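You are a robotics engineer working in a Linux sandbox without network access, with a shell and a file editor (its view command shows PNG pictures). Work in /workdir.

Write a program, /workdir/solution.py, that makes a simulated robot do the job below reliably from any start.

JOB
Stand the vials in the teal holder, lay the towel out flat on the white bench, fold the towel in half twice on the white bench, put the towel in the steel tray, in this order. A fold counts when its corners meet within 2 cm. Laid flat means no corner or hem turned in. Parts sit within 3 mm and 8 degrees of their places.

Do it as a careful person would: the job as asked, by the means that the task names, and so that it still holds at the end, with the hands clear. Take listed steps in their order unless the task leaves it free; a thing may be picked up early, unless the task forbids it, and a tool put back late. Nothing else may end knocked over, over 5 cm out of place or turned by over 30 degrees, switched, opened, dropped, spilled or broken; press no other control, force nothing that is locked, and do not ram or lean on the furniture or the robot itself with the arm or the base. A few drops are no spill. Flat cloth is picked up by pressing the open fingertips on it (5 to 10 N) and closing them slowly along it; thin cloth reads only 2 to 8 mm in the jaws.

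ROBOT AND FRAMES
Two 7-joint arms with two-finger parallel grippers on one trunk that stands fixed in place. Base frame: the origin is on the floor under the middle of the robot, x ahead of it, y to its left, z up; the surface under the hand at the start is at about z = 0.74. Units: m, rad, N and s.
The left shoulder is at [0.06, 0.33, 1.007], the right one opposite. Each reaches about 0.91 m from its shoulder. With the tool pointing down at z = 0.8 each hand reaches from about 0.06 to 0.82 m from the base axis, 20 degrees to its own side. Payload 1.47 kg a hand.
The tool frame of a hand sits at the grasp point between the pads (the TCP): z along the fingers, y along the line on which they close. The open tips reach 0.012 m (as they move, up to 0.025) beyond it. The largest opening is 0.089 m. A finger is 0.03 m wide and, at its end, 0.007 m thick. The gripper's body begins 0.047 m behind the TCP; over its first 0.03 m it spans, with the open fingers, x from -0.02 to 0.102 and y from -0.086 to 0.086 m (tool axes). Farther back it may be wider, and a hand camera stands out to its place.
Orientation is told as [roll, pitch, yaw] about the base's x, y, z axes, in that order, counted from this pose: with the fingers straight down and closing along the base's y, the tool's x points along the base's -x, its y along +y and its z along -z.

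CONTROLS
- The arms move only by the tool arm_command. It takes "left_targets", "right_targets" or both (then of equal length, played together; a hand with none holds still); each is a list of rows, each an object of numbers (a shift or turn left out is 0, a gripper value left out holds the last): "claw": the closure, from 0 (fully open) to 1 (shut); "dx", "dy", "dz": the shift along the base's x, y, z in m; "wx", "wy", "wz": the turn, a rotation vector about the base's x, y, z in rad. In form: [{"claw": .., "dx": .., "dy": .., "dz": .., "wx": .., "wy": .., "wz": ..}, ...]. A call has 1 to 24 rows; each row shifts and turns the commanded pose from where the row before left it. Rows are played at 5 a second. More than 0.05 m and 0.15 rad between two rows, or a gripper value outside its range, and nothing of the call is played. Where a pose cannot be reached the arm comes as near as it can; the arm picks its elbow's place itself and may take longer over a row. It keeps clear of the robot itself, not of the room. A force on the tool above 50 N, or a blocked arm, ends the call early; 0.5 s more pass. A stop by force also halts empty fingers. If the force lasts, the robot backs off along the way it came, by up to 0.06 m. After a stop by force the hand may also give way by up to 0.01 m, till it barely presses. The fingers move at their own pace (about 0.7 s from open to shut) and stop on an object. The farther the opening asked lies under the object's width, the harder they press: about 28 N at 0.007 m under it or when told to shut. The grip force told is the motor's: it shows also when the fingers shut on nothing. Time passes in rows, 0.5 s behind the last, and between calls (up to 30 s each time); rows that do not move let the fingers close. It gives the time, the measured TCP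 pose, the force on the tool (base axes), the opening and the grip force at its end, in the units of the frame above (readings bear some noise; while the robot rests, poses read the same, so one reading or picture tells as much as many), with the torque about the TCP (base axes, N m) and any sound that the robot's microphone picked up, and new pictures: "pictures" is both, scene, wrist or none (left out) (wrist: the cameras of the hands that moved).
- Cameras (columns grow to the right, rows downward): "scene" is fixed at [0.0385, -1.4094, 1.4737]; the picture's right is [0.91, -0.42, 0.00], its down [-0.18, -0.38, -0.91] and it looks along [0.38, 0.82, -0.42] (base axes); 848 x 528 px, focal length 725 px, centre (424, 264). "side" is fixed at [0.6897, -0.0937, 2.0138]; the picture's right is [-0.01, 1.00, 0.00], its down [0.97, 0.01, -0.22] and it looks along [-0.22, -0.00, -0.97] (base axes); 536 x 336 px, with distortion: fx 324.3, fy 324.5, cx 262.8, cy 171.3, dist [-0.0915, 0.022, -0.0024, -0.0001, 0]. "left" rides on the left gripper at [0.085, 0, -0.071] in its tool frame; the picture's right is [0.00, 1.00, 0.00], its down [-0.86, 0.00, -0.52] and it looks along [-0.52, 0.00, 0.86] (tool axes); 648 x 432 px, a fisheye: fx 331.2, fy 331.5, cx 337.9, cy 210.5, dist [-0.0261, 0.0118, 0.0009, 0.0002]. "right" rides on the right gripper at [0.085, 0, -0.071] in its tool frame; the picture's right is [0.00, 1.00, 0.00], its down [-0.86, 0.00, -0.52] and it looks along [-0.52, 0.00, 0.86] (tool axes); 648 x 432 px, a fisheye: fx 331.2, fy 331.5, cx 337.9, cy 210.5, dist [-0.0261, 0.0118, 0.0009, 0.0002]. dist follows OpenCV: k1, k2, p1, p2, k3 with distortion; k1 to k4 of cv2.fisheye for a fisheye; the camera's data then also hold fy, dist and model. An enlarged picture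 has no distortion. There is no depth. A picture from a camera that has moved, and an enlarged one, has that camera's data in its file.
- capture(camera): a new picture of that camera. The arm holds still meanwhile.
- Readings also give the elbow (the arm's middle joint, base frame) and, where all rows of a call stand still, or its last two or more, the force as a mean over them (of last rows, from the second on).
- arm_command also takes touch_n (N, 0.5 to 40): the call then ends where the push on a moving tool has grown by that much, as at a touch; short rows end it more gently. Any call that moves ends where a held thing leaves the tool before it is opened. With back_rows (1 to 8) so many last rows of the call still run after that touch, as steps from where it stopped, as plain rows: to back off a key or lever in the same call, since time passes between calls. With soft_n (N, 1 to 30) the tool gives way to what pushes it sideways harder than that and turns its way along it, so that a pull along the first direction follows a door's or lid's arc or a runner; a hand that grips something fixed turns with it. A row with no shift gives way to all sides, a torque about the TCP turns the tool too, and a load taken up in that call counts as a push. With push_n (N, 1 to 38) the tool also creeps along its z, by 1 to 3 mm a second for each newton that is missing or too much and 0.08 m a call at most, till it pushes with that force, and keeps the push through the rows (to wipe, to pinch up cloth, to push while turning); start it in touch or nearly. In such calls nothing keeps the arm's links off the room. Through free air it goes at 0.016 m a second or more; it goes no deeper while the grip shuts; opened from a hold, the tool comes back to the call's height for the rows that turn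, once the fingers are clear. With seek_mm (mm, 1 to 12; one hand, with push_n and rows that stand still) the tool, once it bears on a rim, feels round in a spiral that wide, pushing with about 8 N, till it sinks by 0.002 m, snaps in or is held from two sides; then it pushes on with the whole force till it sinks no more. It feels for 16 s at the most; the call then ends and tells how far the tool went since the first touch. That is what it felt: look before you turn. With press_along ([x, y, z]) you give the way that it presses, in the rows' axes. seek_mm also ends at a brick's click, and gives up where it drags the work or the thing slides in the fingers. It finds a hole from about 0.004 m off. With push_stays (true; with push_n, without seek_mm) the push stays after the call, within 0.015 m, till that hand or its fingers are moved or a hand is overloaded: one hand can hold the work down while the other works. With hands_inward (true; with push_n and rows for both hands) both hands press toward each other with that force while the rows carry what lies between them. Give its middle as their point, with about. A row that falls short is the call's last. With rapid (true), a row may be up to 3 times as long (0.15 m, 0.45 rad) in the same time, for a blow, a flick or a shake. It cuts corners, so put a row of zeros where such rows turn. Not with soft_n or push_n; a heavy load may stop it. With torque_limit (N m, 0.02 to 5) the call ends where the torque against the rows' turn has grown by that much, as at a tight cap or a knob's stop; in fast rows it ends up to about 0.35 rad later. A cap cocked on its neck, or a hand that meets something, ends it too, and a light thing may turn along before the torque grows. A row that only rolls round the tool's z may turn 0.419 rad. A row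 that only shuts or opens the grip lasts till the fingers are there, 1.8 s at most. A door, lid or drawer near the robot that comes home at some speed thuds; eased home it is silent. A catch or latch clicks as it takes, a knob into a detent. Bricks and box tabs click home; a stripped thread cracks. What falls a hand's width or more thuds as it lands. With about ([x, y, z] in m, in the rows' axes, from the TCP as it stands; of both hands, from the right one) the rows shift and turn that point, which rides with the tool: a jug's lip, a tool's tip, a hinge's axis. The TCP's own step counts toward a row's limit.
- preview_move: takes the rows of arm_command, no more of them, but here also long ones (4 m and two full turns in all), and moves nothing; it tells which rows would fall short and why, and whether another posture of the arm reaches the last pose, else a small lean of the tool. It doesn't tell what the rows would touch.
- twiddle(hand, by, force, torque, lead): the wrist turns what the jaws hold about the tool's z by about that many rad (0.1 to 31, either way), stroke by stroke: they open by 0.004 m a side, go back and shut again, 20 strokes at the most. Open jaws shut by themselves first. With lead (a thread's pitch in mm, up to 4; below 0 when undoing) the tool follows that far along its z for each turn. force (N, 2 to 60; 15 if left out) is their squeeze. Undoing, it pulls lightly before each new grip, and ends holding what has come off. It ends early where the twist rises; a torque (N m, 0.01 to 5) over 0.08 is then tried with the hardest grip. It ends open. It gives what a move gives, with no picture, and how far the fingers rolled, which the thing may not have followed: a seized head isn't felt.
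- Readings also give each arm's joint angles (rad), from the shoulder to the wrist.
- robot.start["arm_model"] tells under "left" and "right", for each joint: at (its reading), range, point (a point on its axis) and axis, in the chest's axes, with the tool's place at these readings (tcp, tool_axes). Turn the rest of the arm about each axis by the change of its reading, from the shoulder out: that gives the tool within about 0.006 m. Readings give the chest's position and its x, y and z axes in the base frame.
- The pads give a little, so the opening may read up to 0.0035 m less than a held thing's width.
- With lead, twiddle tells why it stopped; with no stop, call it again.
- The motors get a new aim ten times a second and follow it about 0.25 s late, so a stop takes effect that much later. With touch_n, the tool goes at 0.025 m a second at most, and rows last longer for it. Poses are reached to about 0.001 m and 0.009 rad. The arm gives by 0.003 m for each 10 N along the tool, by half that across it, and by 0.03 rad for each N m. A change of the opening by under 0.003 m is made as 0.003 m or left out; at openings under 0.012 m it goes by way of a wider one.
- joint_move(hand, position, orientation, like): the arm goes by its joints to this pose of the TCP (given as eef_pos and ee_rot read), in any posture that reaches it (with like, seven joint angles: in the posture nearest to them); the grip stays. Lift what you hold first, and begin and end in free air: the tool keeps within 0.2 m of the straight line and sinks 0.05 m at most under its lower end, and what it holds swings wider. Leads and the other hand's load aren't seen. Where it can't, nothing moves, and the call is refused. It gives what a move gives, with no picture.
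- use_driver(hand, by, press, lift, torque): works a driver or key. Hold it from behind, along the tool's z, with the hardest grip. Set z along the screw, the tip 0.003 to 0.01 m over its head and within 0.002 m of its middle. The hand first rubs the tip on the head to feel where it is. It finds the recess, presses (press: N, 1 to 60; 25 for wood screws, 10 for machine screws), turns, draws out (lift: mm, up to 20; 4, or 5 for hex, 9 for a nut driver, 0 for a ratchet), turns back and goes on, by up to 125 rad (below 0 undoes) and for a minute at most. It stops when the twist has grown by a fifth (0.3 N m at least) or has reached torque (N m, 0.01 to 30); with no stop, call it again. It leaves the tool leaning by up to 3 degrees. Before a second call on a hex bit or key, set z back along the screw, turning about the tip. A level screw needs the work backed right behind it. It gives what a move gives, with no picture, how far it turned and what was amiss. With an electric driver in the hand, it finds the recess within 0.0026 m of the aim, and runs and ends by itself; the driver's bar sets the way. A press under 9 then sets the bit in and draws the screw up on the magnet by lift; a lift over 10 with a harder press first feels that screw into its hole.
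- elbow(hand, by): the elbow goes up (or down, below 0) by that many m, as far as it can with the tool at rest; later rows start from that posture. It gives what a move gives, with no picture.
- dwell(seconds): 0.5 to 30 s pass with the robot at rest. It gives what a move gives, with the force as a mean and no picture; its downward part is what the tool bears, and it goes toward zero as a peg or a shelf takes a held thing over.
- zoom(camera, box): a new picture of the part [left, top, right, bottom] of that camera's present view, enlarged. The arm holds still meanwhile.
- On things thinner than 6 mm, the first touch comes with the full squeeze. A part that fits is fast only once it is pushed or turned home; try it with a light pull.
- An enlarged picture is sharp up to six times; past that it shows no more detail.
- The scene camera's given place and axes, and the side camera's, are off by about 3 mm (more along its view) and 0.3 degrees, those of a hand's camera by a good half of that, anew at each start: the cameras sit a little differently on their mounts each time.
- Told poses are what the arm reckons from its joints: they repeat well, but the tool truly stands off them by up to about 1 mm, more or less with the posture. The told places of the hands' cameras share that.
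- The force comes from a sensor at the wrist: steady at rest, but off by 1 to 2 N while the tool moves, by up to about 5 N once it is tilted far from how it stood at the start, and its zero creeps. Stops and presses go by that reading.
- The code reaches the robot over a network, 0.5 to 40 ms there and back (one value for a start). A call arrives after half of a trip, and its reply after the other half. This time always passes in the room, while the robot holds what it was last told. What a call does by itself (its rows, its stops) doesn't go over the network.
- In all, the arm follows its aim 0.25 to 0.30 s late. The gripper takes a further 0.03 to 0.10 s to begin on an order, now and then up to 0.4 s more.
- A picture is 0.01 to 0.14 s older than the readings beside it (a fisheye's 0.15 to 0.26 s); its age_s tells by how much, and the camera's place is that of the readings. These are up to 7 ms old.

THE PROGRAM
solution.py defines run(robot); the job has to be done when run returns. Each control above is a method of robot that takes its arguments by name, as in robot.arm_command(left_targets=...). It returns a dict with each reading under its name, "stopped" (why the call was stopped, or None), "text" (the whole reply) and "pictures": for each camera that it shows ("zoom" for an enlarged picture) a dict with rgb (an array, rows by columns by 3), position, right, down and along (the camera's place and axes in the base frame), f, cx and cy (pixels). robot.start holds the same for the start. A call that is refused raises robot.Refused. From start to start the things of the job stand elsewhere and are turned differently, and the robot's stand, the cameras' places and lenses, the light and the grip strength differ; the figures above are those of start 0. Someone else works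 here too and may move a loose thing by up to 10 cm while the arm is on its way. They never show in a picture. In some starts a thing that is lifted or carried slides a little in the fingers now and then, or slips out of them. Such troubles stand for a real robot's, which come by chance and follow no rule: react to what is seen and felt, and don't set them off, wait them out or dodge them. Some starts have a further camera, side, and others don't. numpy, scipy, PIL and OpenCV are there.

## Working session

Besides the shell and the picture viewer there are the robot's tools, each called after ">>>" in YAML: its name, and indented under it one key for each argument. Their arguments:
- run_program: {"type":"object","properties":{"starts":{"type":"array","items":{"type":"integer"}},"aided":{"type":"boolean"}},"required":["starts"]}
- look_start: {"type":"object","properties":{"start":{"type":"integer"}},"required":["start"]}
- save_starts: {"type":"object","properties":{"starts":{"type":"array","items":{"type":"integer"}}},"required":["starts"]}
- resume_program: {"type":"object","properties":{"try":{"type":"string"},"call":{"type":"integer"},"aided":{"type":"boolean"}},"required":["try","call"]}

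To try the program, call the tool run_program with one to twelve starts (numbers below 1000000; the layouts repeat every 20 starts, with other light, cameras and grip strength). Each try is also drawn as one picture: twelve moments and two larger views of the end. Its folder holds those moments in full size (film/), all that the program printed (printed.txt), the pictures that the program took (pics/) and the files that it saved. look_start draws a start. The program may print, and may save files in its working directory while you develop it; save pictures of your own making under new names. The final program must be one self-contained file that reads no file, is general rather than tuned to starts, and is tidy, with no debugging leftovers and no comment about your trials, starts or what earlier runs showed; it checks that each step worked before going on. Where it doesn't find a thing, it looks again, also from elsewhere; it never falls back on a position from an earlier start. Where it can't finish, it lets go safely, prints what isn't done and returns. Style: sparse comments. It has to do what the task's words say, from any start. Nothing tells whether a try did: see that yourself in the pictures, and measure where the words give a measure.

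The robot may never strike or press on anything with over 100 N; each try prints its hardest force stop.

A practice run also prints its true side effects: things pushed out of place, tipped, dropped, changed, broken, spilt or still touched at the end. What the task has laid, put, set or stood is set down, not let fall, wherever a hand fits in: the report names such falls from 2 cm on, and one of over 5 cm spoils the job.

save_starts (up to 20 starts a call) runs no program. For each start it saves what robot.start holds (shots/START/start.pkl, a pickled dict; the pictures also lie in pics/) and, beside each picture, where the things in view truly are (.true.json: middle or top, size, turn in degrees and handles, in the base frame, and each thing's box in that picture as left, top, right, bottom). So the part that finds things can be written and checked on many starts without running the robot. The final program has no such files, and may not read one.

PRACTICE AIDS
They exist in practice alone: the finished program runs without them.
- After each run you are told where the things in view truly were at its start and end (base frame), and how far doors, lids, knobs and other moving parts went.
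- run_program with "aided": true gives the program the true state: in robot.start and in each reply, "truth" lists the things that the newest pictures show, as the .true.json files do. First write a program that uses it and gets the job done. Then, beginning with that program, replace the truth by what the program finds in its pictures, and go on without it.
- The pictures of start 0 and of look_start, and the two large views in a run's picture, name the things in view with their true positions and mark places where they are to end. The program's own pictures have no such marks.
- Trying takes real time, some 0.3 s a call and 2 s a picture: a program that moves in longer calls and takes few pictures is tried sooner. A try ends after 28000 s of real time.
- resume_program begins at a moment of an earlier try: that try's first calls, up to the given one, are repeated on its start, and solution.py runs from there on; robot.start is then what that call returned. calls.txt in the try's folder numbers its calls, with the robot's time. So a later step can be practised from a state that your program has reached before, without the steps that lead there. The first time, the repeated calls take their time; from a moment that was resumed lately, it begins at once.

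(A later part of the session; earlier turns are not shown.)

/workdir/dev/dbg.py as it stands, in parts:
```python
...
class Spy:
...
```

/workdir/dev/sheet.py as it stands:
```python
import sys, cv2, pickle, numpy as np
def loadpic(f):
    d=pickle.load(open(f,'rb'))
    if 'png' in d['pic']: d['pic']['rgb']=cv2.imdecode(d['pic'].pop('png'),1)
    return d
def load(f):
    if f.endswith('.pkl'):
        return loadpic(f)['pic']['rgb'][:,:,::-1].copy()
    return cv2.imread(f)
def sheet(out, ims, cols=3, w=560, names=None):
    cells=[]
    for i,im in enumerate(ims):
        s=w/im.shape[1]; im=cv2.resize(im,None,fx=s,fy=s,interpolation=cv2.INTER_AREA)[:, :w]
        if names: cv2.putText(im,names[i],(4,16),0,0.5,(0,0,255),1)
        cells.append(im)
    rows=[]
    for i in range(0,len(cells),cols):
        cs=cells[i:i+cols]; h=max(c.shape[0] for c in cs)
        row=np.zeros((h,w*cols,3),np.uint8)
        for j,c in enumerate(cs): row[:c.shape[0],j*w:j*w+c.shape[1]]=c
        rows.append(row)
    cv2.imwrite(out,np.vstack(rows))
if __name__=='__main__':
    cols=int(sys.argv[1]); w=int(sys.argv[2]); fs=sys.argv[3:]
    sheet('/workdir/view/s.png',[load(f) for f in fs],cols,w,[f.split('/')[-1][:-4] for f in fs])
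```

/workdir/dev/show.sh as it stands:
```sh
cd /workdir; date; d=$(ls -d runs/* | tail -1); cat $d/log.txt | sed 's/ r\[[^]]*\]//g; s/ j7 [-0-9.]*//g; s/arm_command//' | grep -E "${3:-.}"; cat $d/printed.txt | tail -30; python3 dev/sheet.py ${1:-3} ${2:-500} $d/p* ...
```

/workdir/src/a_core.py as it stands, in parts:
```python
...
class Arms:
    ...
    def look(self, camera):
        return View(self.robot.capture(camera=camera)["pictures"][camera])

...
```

View /workdir/view/s.png

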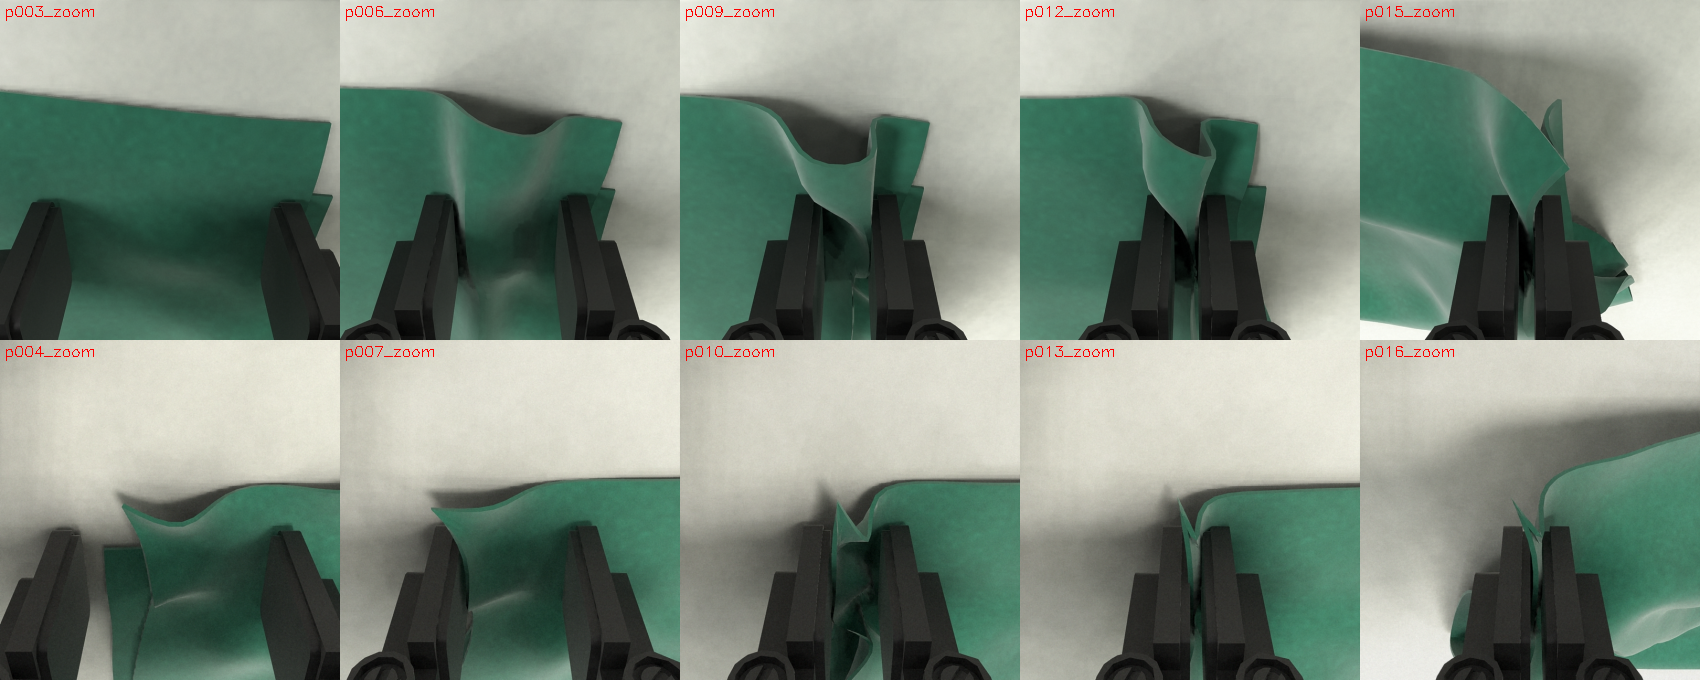

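```bash
cd /workdir
cat > /tmp/col.py <<'EOF'
import sys,pickle,glob; sys.path[:0]=['/workdir/src','/workdir/dev']
from a_core import *
from sheet import *
def balanced(rgb):
    im=cv2.GaussianBlur(rgb,(0,0),0.8).astype(np.float32)
    px=im[::4,::4].reshape(-1,3); grey=px[(px.min(1)>0.72*px.max(1))&(px.min(1)>60)]
    grey=grey[grey.sum(1)>=np.median(grey.sum(1))]
    return im/np.median(grey,0), np.median(grey,0)
plot=np.full((600,900,3),255,np.uint8)
for s in range(20):
    d=pickle.load(open(f'/workdir/shots/{s}/start.pkl','rb'))
    for cam in ['left','right','scene']:
        rgb=d['pictures'][cam]['rgb']; im,w=balanced(rgb)
        l=np.log(im+0.06); u=(l[...,1]-l[...,0])[::2,::2].ravel(); v=(l[...,2]-l[...,1])[::2,::2].ravel()
        X=np.clip(400+u*400,0,899).astype(int); Y=np.clip(350-v*400,0,599).astype(int)
        plot[Y,X]=np.clip(im[::2,::2].reshape(-1,3)[:,::-1]*300,0,230)
for t in np.arange(-1,1.3,0.2):
    cv2.line(plot,(int(400+t*400),0),(int(400+t*400),599),(200,200,200),1); cv2.putText(plot,'%.1f'%t,(int(400+t*400),595),0,0.4,(0,0,0))
    cv2.line(plot,(0,int(350-t*400)),(899,int(350-t*400)),(200,200,200),1); cv2.putText(plot,'%.1f'%t,(0,int(350-t*400)),0,0.4,(0,0,0))
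cv2.imwrite('/workdir/view/s.png',plot)
EOF
python3 /tmp/col.py
```

```text
(no output)
```

View /workdir/view/s.png

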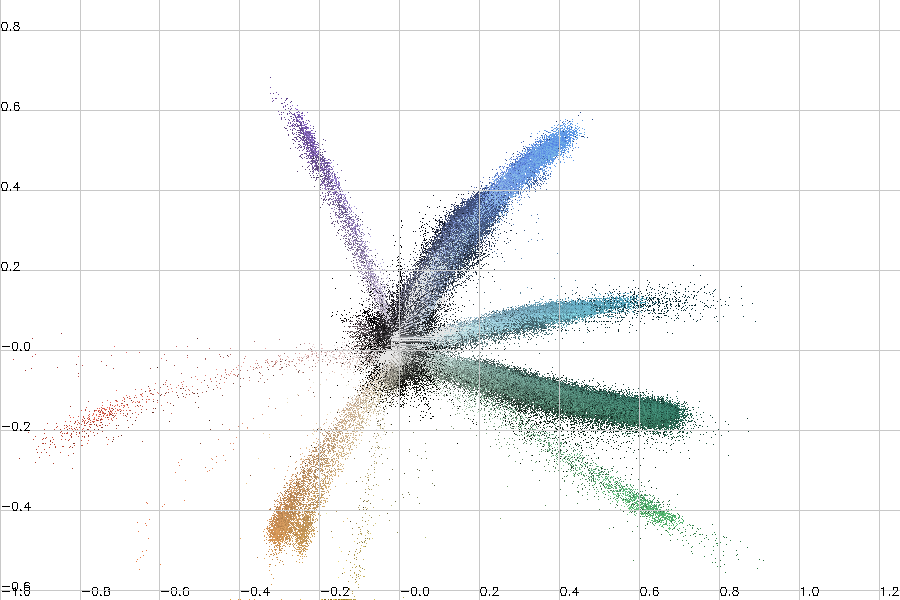

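```bash
cd /workdir && cat > src/a_core.py <<'EOF'
"""Stands the vials in the holder, then spreads the towel, folds it twice and lays it in the tray."""
import itertools
from collections import namedtuple

import cv2
import numpy as np
from scipy.spatial.transform import Rotation

HANDS = ("left", "right")
SIDE = {"left": 1.0, "right": -1.0}
OTHER = {"left": "right", "right": "left"}
FINGERS_DOWN = np.diag([-1.0, 1.0, -1.0])
UP = np.array([0.0, 0.0, 1.0])
UPRIGHT = np.zeros(2)
FULL_OPEN = 0.089
CAMERA_IN_TOOL = np.array([0.085, 0.0, -0.071])
GIVE = 0.0003
STRETCH_LIMIT = 0.632

BENCH_Z = 0.74
CLOTH_Z = BENCH_Z + 0.002
TRAVEL_Z = BENCH_Z + 0.12
LOOK_Z = BENCH_Z + 0.40
VIAL_LENGTH = 0.06
CAP_RADIUS = 0.007
CAP_TOP_Z = BENCH_Z + 0.064
HOLDER_TOP_Z = BENCH_Z + 0.028
HOLE_PITCH = 0.045
HOLDER_TO_TRAY = 0.143
TRAY_HALF = 0.125
TRAY_FLOOR_Z = BENCH_Z + 0.004
TRAY_RIM_Z = BENCH_Z + 0.04
TOWEL = 0.358

# lean: the way the fingers point from straight down, as a level vector whose length is the angle
Pose = namedtuple("Pose", "p yaw lean width", defaults=(UPRIGHT, None))


class Failed(Exception):
    pass


def norm(v):
    return float(np.linalg.norm(v))


def unit(v):
    return np.asarray(v, float) / max(norm(v), 1e-9)


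def heading(v):
    return float(np.arctan2(v[1], v[0]))


def along(angle):
    return np.array([np.cos(angle), np.sin(angle)])


def across(v):
    return np.array([-v[1], v[0]])


def wrap(angle, period=2 * np.pi):
    return (angle + period / 2) % period - period / 2


def at(xy, z):
    return np.array([xy[0], xy[1], z], float)


def leaning(lean):
    return Rotation.from_rotvec([lean[1], -lean[0], 0.0]).as_matrix()


def tool_axes(yaw, lean):
    return leaning(lean) @ Rotation.from_rotvec(yaw * UP).as_matrix() @ FINGERS_DOWN


def tip_reach(width):
    """How far the fingertips stand beyond the TCP; the fingers swing on 55 mm links."""
    return np.sqrt(0.055 ** 2 - (width / 2 - 0.009) ** 2) - 0.03


def tips_at(point, yaw, lean=UPRIGHT, width=0.0):
    return Pose(point - tip_reach(width) * tool_axes(yaw, lean)[:, 2], yaw, lean, width)


def camera_at(point, yaw, lean=UPRIGHT, width=None):
    return Pose(point - tool_axes(yaw, lean) @ CAMERA_IN_TOOL, yaw, lean, width)


def shoulder(hand):
    return np.array([0.06, 0.33 * SIDE[hand], 1.007])


def azimuth(hand, p):
    return heading(p[:2] - shoulder(hand)[:2])


def wrist_turn(hand, p, yaw):
    """The last joint's angle from its stop; it is free from about 0.1 to 6.2 rad."""
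    return SIDE[hand] * (yaw - azimuth(hand, p))


def yaw_for(hand, p, camera_side):
    """The yaw within the wrist's range that puts the hand's camera on that side."""
    return azimuth(hand, p) + SIDE[hand] * (wrist_turn(hand, p, heading(-camera_side)) % (2 * np.pi))


def stretch(hand, pose):
    """The distance from shoulder to wrist that a pose needs."""
    down = tool_axes(pose.yaw, pose.lean)[:, 2]
    flange = pose.p - 0.247 * down - shoulder(hand)
    axial = flange @ down
    return float(np.hypot(axial, norm(flange - axial * down) - 0.076))


def lean_to_reach(hand, tips, limit=STRETCH_LIMIT):
    """The least outward lean with which the fingertips get to a point."""
    for angle in np.arange(0.0, 1.15, 0.02):
        lean = angle * along(azimuth(hand, tips))
        if stretch(hand, tips_at(tips, 0.0, lean)) < limit:
            break
    return lean


class Arms:
    """Moves both hands through absolute poses and keeps the latest readings."""

    def __init__(self, robot):
        self.robot = robot
        self.state = robot.start
        self.aim = {hand: self.measured(hand) for hand in HANDS}

    def position(self, hand):
        return np.array(self.state[hand + "_eef_pos"], float)

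    def axes(self, hand):
        return Rotation.from_euler("xyz", self.state[hand + "_ee_rot"]).as_matrix() @ FINGERS_DOWN

    def tips(self, hand):
        return self.position(hand) + tip_reach(self.width(hand)) * self.axes(hand)[:, 2]

    def force(self, hand):
        return np.array(self.state[hand + "_force"], float)

    def width(self, hand):
        return self.state[hand + "_grip_width"]

    def joints(self, hand):
        return self.state[hand + "_joint angles"]

    def measured(self, hand):
        p, axes = self.position(hand), self.axes(hand)
        lean = unit(axes[:2, 2]) * np.arccos(np.clip(-axes[2, 2], -1, 1))
        yaw = heading(-leaning(lean).T @ axes[:, 0])
        wrist = azimuth(hand, p) + SIDE[hand] * (self.joints(hand)[6] + np.pi)
        return Pose(p - GIVE * self.force(hand)[2] * UP, wrist + wrap(yaw - wrist), lean)

    def rows(self, paths, step, turn=0.145):
        """Cuts paths of equally many poses into rows that the hands play together."""
        rows = {hand: [] for hand in paths}
        last = {hand: self.aim[hand] for hand in paths}
        for goals in zip(*paths.values()):
            legs = [(last[hand], goal) for hand, goal in zip(paths, goals)]
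            need = max(max(norm(b.p - a.p) / step, (abs(b.yaw - a.yaw) + norm(b.lean - a.lean)) / turn) for a, b in legs)
            count = max(1, int(np.ceil(need - 1e-6)))
            for hand, (a, b) in zip(paths, legs):
                axes = [tool_axes(a.yaw + t * (b.yaw - a.yaw), a.lean + t * (b.lean - a.lean))
                        for t in np.linspace(0, 1, count + 1)]
                for old, new in zip(axes, axes[1:]):
                    values = np.r_[(b.p - a.p) / count, Rotation.from_matrix(new @ old.T).as_rotvec()]
                    rows[hand].append(dict(zip(("dx", "dy", "dz", "wx", "wy", "wz"), map(float, values))))
                if b.width is not None:
                    rows[hand][-count]["claw"] = float(np.clip(1 - b.width / FULL_OPEN, 0, 1))
                last[hand] = b
        return rows

    def go(self, paths, step=0.045, **options):
        """Plays a pose or a list of poses for each hand; tells whether they were played to the end."""
        paths = {hand: [path] if isinstance(path, Pose) else path for hand, path in paths.items()}
        rows = self.rows(paths, step)
        for i in range(0, len(next(iter(rows.values()))), 24):
            targets = {hand + "_targets": r[i:i + 24] for hand, r in rows.items()}
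            self.state = self.robot.arm_command(**targets, **options)
            cut = bool(self.state["stopped"]) or "out of reach" in self.state["text"]
            if cut:
                break
        for hand, path in paths.items():
            lost = cut or "push_n" in options or norm(path[-1].p - self.position(hand)) > 0.012
            self.aim[hand] = self.measured(hand) if lost else path[-1]._replace(width=None)
        return not cut

    def shifted(self, hand, by=(0, 0, 0), width=None):
        return self.aim[hand]._replace(p=self.aim[hand].p + by, width=width)

    def wait(self, seconds=0.5):
        self.state = self.robot.dwell(seconds=seconds)

    def untwist(self, hand, tolerance=0.9):
        """Brings the shoulder joints, which drift against each other, back to a plain posture."""
        if abs(self.joints(hand)[2]) < tolerance:
            return
        aim = self.aim[hand]
        joints = self.joints(hand)
        like = [-SIDE[hand] * azimuth(hand, aim.p), 0.0, 0.0, joints[3], 0.0, joints[5],
                wrist_turn(hand, aim.p, aim.yaw) - np.pi]
        angles = Rotation.from_matrix(tool_axes(aim.yaw, aim.lean) @ FINGERS_DOWN).as_euler("xyz")
        try:
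            self.state = self.robot.joint_move(hand=hand, position=aim.p.tolist(), orientation=angles.tolist(),
                                               like=[float(q) for q in like])
        except self.robot.Refused:
            return
        self.aim[hand] = self.measured(hand)

    def look(self, camera):
        return View(self.robot.capture(camera=camera)["pictures"][camera])

    def zoom(self, camera, box):
        return View(self.robot.zoom(camera=camera, box=[int(v) for v in box])["pictures"]["zoom"])
EOF
cat > src/b_view.py <<'EOF'


class View:
    """A picture with its camera model and its pixels sorted by colour."""

    def __init__(self, picture):
        self.origin = np.array(picture["position"], float)
        self.axes = np.array([picture[k] for k in ("right", "down", "along")], float)
        self.focal = np.array([picture["f"], picture.get("fy", picture["f"])], float)
        self.centre = np.array([picture["cx"], picture["cy"]], float)
        self.model = picture.get("model")
        self.dist = np.array(picture.get("dist", np.zeros(5)), float)

        rgb = cv2.GaussianBlur(np.asarray(picture["rgb"], np.float32), (0, 0), 0.7)
        pixels = rgb[::4, ::4].reshape(-1, 3)
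        grey = pixels[(pixels.min(1) > 0.72 * pixels.max(1)) & (pixels.min(1) > 60)]
        white = np.median(grey[grey.sum(1) >= np.median(grey.sum(1))], 0) if len(grey) > 50 else 190.0
        rgb /= white
        r, g, b = np.log(rgb + 0.06).transpose(2, 0, 1)
        hue = np.degrees(np.arctan2(b - g, g - r))
        chroma = np.hypot(b - g, g - r)
        self.level = rgb.mean(2)
        self.green = (chroma > 0.15) & (hue > -42) & (hue < -3) & (rgb[..., 1] > 0.05)
        self.teal = (chroma > 0.2) & (hue > 1) & (hue < 30)
        self.purple = (chroma > 0.27) & (hue > 95) & (hue < 135)
        self.black = (chroma < 0.15) & (self.level < 0.27)
        self.pale = (chroma < 0.15) & (self.level > 0.55)

    def project(self, points):
        c = (np.asarray(points, float) - self.origin) @ self.axes.T
        xy = c[..., :2] / np.maximum(c[..., 2:], 1e-4)
        r2 = (xy ** 2).sum(-1, keepdims=True)
        k = self.dist
        if self.model == "fisheye":
            r = np.sqrt(r2) + 1e-9
            t = np.arctan(r)
            xy = xy * t * np.polyval([k[3], k[2], k[1], k[0], 1.0], t * t) / r
        elif self.model:
            r2 = np.minimum(r2, 2.0)
            shear = 2 * (xy @ [k[3], k[2]])[..., None]
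            xy = xy * (np.polyval([k[4], k[1], k[0], 1.0], r2) + shear) + r2 * [k[3], k[2]]
        return xy * self.focal + self.centre

    def rays(self, pixels):
        xy = ((np.asarray(pixels, float) - self.centre) / self.focal).reshape(-1, 1, 2)
        if self.model == "fisheye":
            xy = cv2.fisheye.undistortPoints(xy, np.eye(3), self.dist)
        elif self.model:
            xy = cv2.undistortPoints(xy, np.eye(3), self.dist)
        rays = np.c_[xy[:, 0], np.ones(len(xy))] @ self.axes
        rays /= np.linalg.norm(rays, axis=1, keepdims=True)
        return rays.reshape(np.shape(pixels)[:-1] + (3,))

    def on_plane(self, pixels, z):
        rays = self.rays(pixels)
        return self.origin[:2] + rays[..., :2] * (z - self.origin[2]) / np.minimum(rays[..., 2:], -1e-3)

    def sample(self, image, xy, z, outside=0.0):
        """An image's values at a grid of level points."""
        points = np.concatenate([xy, np.full(xy.shape[:-1] + (1,), z)], -1)
        pixels = np.clip(self.project(points), -9, 9999).astype(np.float32)
        return cv2.remap(image.astype(np.float32), pixels, None, cv2.INTER_LINEAR, borderValue=outside)

    def outlines(self, mask, z):
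        """The outlines of a mask's patches, cast on a level plane, the largest first."""
        contours = cv2.findContours(mask.astype(np.uint8), cv2.RETR_EXTERNAL, cv2.CHAIN_APPROX_NONE)[0]
        cast = [self.on_plane(c[:, 0], z) for c in contours if len(c) > 5]
        return sorted((o for o in cast if in_work_area(o.mean(0))), key=area, reverse=True)


def in_work_area(xy):
    return 0.12 < xy[0] < 0.95 and abs(xy[1]) < 0.75


def area(outline):
    return cv2.contourArea(np.float32(outline))


def grid(centre, axis, half, cell):
    """Level points round a centre; the first index runs along the axis, the second across it."""
    u, v = (np.arange(-round(h / cell), round(h / cell) + 1) * cell for h in half)
    return centre + u[:, None, None] * axis + v[None, :, None] * across(axis)
EOF
cat src/a_core.py src/b_view.py dev/dbg.py > solution.py; cat >> solution.py <<'EOF'
def run(robot):
    r = Spy(robot); a = Arms(r)
    print(a.joints('left'), a.joints('right'))
    a.go({h: Pose(at([0.3, 0.22 * SIDE[h]], 1.12), 0.0, np.array([-0.15, 0])) for h in HANDS})
    print(a.joints('left'), a.joints('right'))
    a.look('left'); a.look('right')
    for h in HANDS: a.untwist(h, 0.0)
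    print(a.joints('left'), a.joints('right'))
    a.go({'left': Pose(at([0.5, 0.52], 1.12), 0.7)})
    H = np.array([0.334, -0.265]); V = np.array([0.311, 0.39])
    for dy in (0.0, 0.035, 0.12):
        a.go({'right': camera_at(at(H + [0, dy], 0.93), -np.pi / 2, width=0.035)})
        v = a.look('right')
        if dy == 0.035:
            u = v.project(at(H, 0.768)); a.zoom('right', np.r_[u - 45, u + 45])
    lean = np.array([0, 0.4])
    a.go({'right': [camera_at(at(V + [0, 0.035], 0.98), -np.pi / 2, lean)]})
    v = a.look('right'); u = v.project(at(V, 0.8)); a.zoom('right', np.r_[u - 45, u + 45])
    print(a.joints('left'), a.joints('right'))
    a.go({'right': [tips_at(at(V, 0.83), -np.pi / 2, lean, 0.035), tips_at(at(V + [0, 0.004], 0.787), -np.pi / 2, lean, 0.035)]})
    a.go({'right': a.shifted('right', width=0.0)})
    a.go({'right': a.shifted('right', [0, 0, 0.05])}, step=0.02)
    a.zoom('right', [338 - 100, 140, 338 + 100, 340])
    v = View(robot.start['pictures']['scene']); u = v.project(at(V, 0.83)); a.zoom('scene', np.r_[u - [64, 40], u + [64, 40]])
    print([t for t in r.truth if 'vial' in t['name']])
EOF
```

```text
(no output)
```

>>> run_program:
  starts: [19]
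  aided: true

```text
start 19: the program ran to its end; ended at 27 s after 22 calls; force stops 0; side effects: ac vial0 is still touched; picture: runs/015_start19/film.png
truly, at the start (base frame, m): spore vial middle [0.311, 0.39, 0.774], turned -90.0 degrees; spore vial middle [0.311, 0.345, 0.774], turned -90.0 degrees; spore vial middle [0.311, 0.3, 0.774], turned -90.0 degrees; towel middle [0.523, 0.34, 0.761], its own corners [[0.523, 0.318, 0.741], [0.473, 0.217, 0.75], [0.596, 0.371, 0.741], [0.546, 0.486, 0.741]], 24% lying open; white bench top [0.593, 0.045, 0.74], turned -90.0 degrees; tray top [0.477, -0.265, 0.744], turned -90.0 degrees; steel tray middle [0.459, -0.265, 0.76], turned -90.0 degrees
truly, at the end (base frame, m): spore vial middle [0.314, 0.39, 0.825], turned -90.0 degrees; spore vial middle [0.311, 0.345, 0.774], turned -90.0 degrees; spore vial middle [0.311, 0.3, 0.774], turned -90.0 degrees; towel middle [0.523, 0.34, 0.761], its own corners [[0.523, 0.318, 0.741], [0.473, 0.217, 0.75], [0.596, 0.371, 0.741], [0.546, 0.486, 0.741]], 24% lying open; white bench top [0.593, 0.045, 0.74], turned -90.0 degrees; tray top [0.477, -0.265, 0.744], turned -90.0 degrees; funnel lid middle [0.324, 0.775, 0.752], turned -90.0 degrees
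[-0.429, -0.22, 0.124, 2.082, 0.028, 1.276, 2.826] [0.654, -0.141, 0.061, 1.895, 0.01, 1.386, -2.429]
[0.972, -0.642, -0.377, 2.089, -0.133, 1.777, -2.484] [0.571, -0.592, -0.131, 2.107, -0.003, 1.752, -2.676]
[0.843, -0.618, -0.302, 2.1, -0.089, 1.763, -2.545] [0.84, -0.621, -0.3, 2.103, -0.089, 1.759, -2.552]
[0.579, 0.033, -1.007, 1.581, 0.026, 1.539, -2.873] [1.073, 0.82, 0.183, 1.241, 0.033, 0.719, -0.415]
[{'name': 'spore vial', 'centre': [0.314, 0.39, 0.824], 'size': [0.014, 0.014, 0.06], 'yaw': -90.0, 'tilt': 0, 'foot_top_z': [0.794, 0.855]}, {'name': 'spore vial', 'centre': [0.311, 0.345, 0.774], 'size': [0.014, 0.014, 0.06], 'yaw': -90.0, 'tilt': 0, 'foot_top_z': [0.744, 0.804]}, {'name': 'spore vial', 'centre': [0.311, 0.3, 0.774], 'size': [0.014, 0.014, 0.06], 'yaw': -90.0, 'tilt': 0, 'foot_top_z': [0.744, 0.804]}]
```

```bash
cd /workdir; sed -i 's/; cat $d\/printed.txt | tail -30//' dev/show.sh; sh dev/show.sh 5 330 't=' | cut -c1-220
```

```text
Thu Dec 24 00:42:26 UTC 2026
1  7s t=5.4 L n24 [0.3727,0.3271,1.0803] F[0.7,0.3,0.3] w0.0888 R n24 [0.3412,-0.1373,1.0966] F[-0.1,-0.3,0.0] w0.0888 
2  6s t=10.2 L n21 [0.2996,0.22,1.1226] F[0.2,0.0,0.5] w0.0888 R n21 [0.299,-0.221,1.1202] F[-0.3,-0.3,0.1] w0.0888 
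5 joint_move 1s t=11.3 L n0 [0.2999,0.2202,1.1201] F[0.3,0.2,0.7] w0.0888 R n0 [0.299,-0.2208,1.1202] F[-0.3,-0.2,0.2] w0.0888 {'hand': 'left','position': [0.3,0.22,1.12],'orientation': [0.0,0.1499999999999999,0.0],'like
6 joint_move 2s t=12.4 L n0 [0.2997,0.2201,1.1202] F[0.0,0.1,0.3] w0.0888 R n0 [0.2997,-0.2202,1.1201] F[-0.1,-0.7,-0.1] w0.0888 {'hand': 'right','position': [0.3,-0.22,1.12],'orientation': [0.0,0.1499999999999999,0.0],'
7  3s t=14.7 L n9 [0.4997,0.5206,1.12] F[0.4,0.6,0.4] w0.0888 
8  3s t=17.7 R n12 [0.3342,-0.3503,0.8584] F[0.2,-0.3,0.0] w0.0349 
10  1s t=18.5 R n1 [0.3342,-0.3147,0.8583] F[0.3,-0.4,-0.1] w0.0349 
13  2s t=19.8 R n2 [0.3346,-0.2292,0.8583] F[0.1,-0.2,-0.1] w0.0349 
15  4s t=23.4 R n14 [0.3119,0.3749,0.8798] F[-0.8,-0.6,0.3] w0.0349 
18  1s t=24.6 R n2 [0.3122,0.385,0.8085] F[-0.4,-1.1,-0.1] w0.0349 
19  2s t=25.8 R n1 [0.3117,0.3851,0.8084] F[-1.6,-0.6,0.9] w0.0145 
20  2s t=27.1 R n3 [0.3125,0.3853,0.8582] F[-0.8,-0.8,0.5] w0.0145 
```

View /workdir/view/s.png

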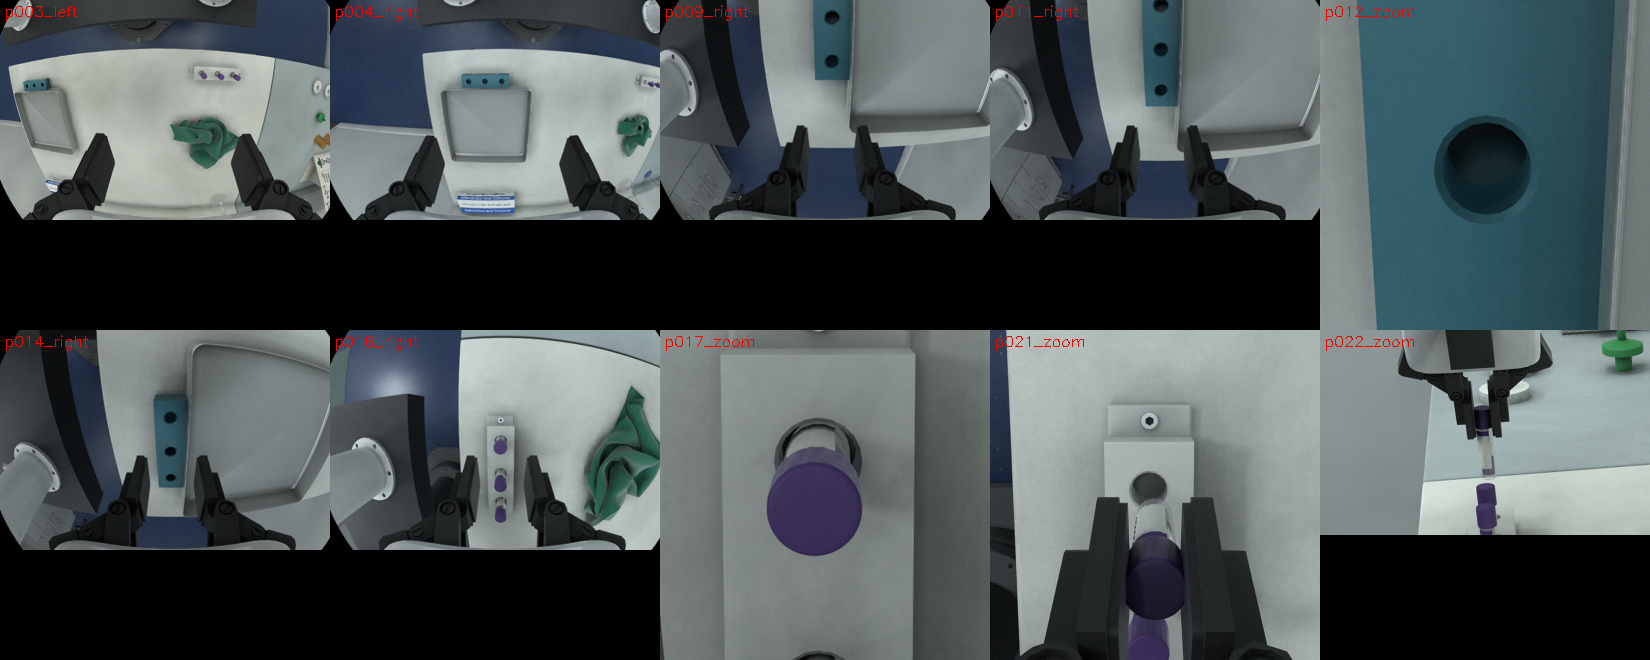

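```bash
cd /workdir && ls -la . src dev runs | head -80
```

```text
.:
total 52
drwxr-xr-x  9 agent agent  4096 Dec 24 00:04 .
drwxr-xr-x 22 root  root   4096 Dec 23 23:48 ..
drwxr-xr-x  2 agent agent  4096 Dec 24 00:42 dev
drwxr-xr-x  2 agent agent  4096 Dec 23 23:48 pics
drwxr-xr-x 16 agent agent  4096 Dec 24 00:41 runs
drwxr-xr-x 22 agent agent  4096 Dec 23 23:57 shots
-rw-r--r--  1 agent agent 15551 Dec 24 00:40 solution.py
drwxr-xr-x  2 agent agent  4096 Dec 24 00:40 src
drwxr-xr-x  3 agent agent  4096 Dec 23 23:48 start0
drwxr-xr-x  2 agent agent  4096 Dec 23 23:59 view

dev:
total 32
drwxr-xr-x 2 agent agent 4096 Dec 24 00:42 .
drwxr-xr-x 9 agent agent 4096 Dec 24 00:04 ..
-rw-r--r-- 1 agent agent 2333 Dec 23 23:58 base0.py
-rw-r--r-- 1 agent agent 2303 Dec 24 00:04 dbg.py
-rw-r--r-- 1 agent agent 3306 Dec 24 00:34 exp.py
-rw-r--r-- 1 agent agent 1051 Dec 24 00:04 sheet.py
-rw-r--r-- 1 agent agent  194 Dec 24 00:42 show.sh

runs:
total 64
drwxr-xr-x 16 agent agent 4096 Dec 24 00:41 .
drwxr-xr-x  9 agent agent 4096 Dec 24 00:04 ..
drwxr-xr-x  4 agent agent 4096 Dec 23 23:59 002_start0
drwxr-xr-x  4 agent agent 4096 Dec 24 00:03 003_start16
drwxr-xr-x  4 agent agent 4096 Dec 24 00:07 004_start16
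drwxr-xr-x  4 agent agent 4096 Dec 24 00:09 005_start16
drwxr-xr-x  4 agent agent 4096 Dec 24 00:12 006_start16
drwxr-xr-x  4 agent agent 4096 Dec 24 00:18 007_start16
drwxr-xr-x  4 agent agent 4096 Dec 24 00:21 008_start16
drwxr-xr-x  4 agent agent 4096 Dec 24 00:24 009_start11
drwxr-xr-x  4 agent agent 4096 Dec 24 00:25 010_start11
drwxr-xr-x  4 agent agent 4096 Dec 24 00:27 011_start16
drwxr-xr-x  4 agent agent 4096 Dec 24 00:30 012_start16
drwxr-xr-x  4 agent agent 4096 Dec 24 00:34 013_start16
drwxr-xr-x  4 agent agent 4096 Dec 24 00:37 014_start16
drwxr-xr-x  4 agent agent 4096 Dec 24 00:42 015_start19

src:
total 20
drwxr-xr-x 2 agent agent 4096 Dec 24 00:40 .
drwxr-xr-x 9 agent agent 4096 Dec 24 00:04 ..
-rw-r--r-- 1 agent agent 7889 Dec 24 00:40 a_core.py
-rw-r--r-- 1 agent agent 3909 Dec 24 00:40 b_view.py
```

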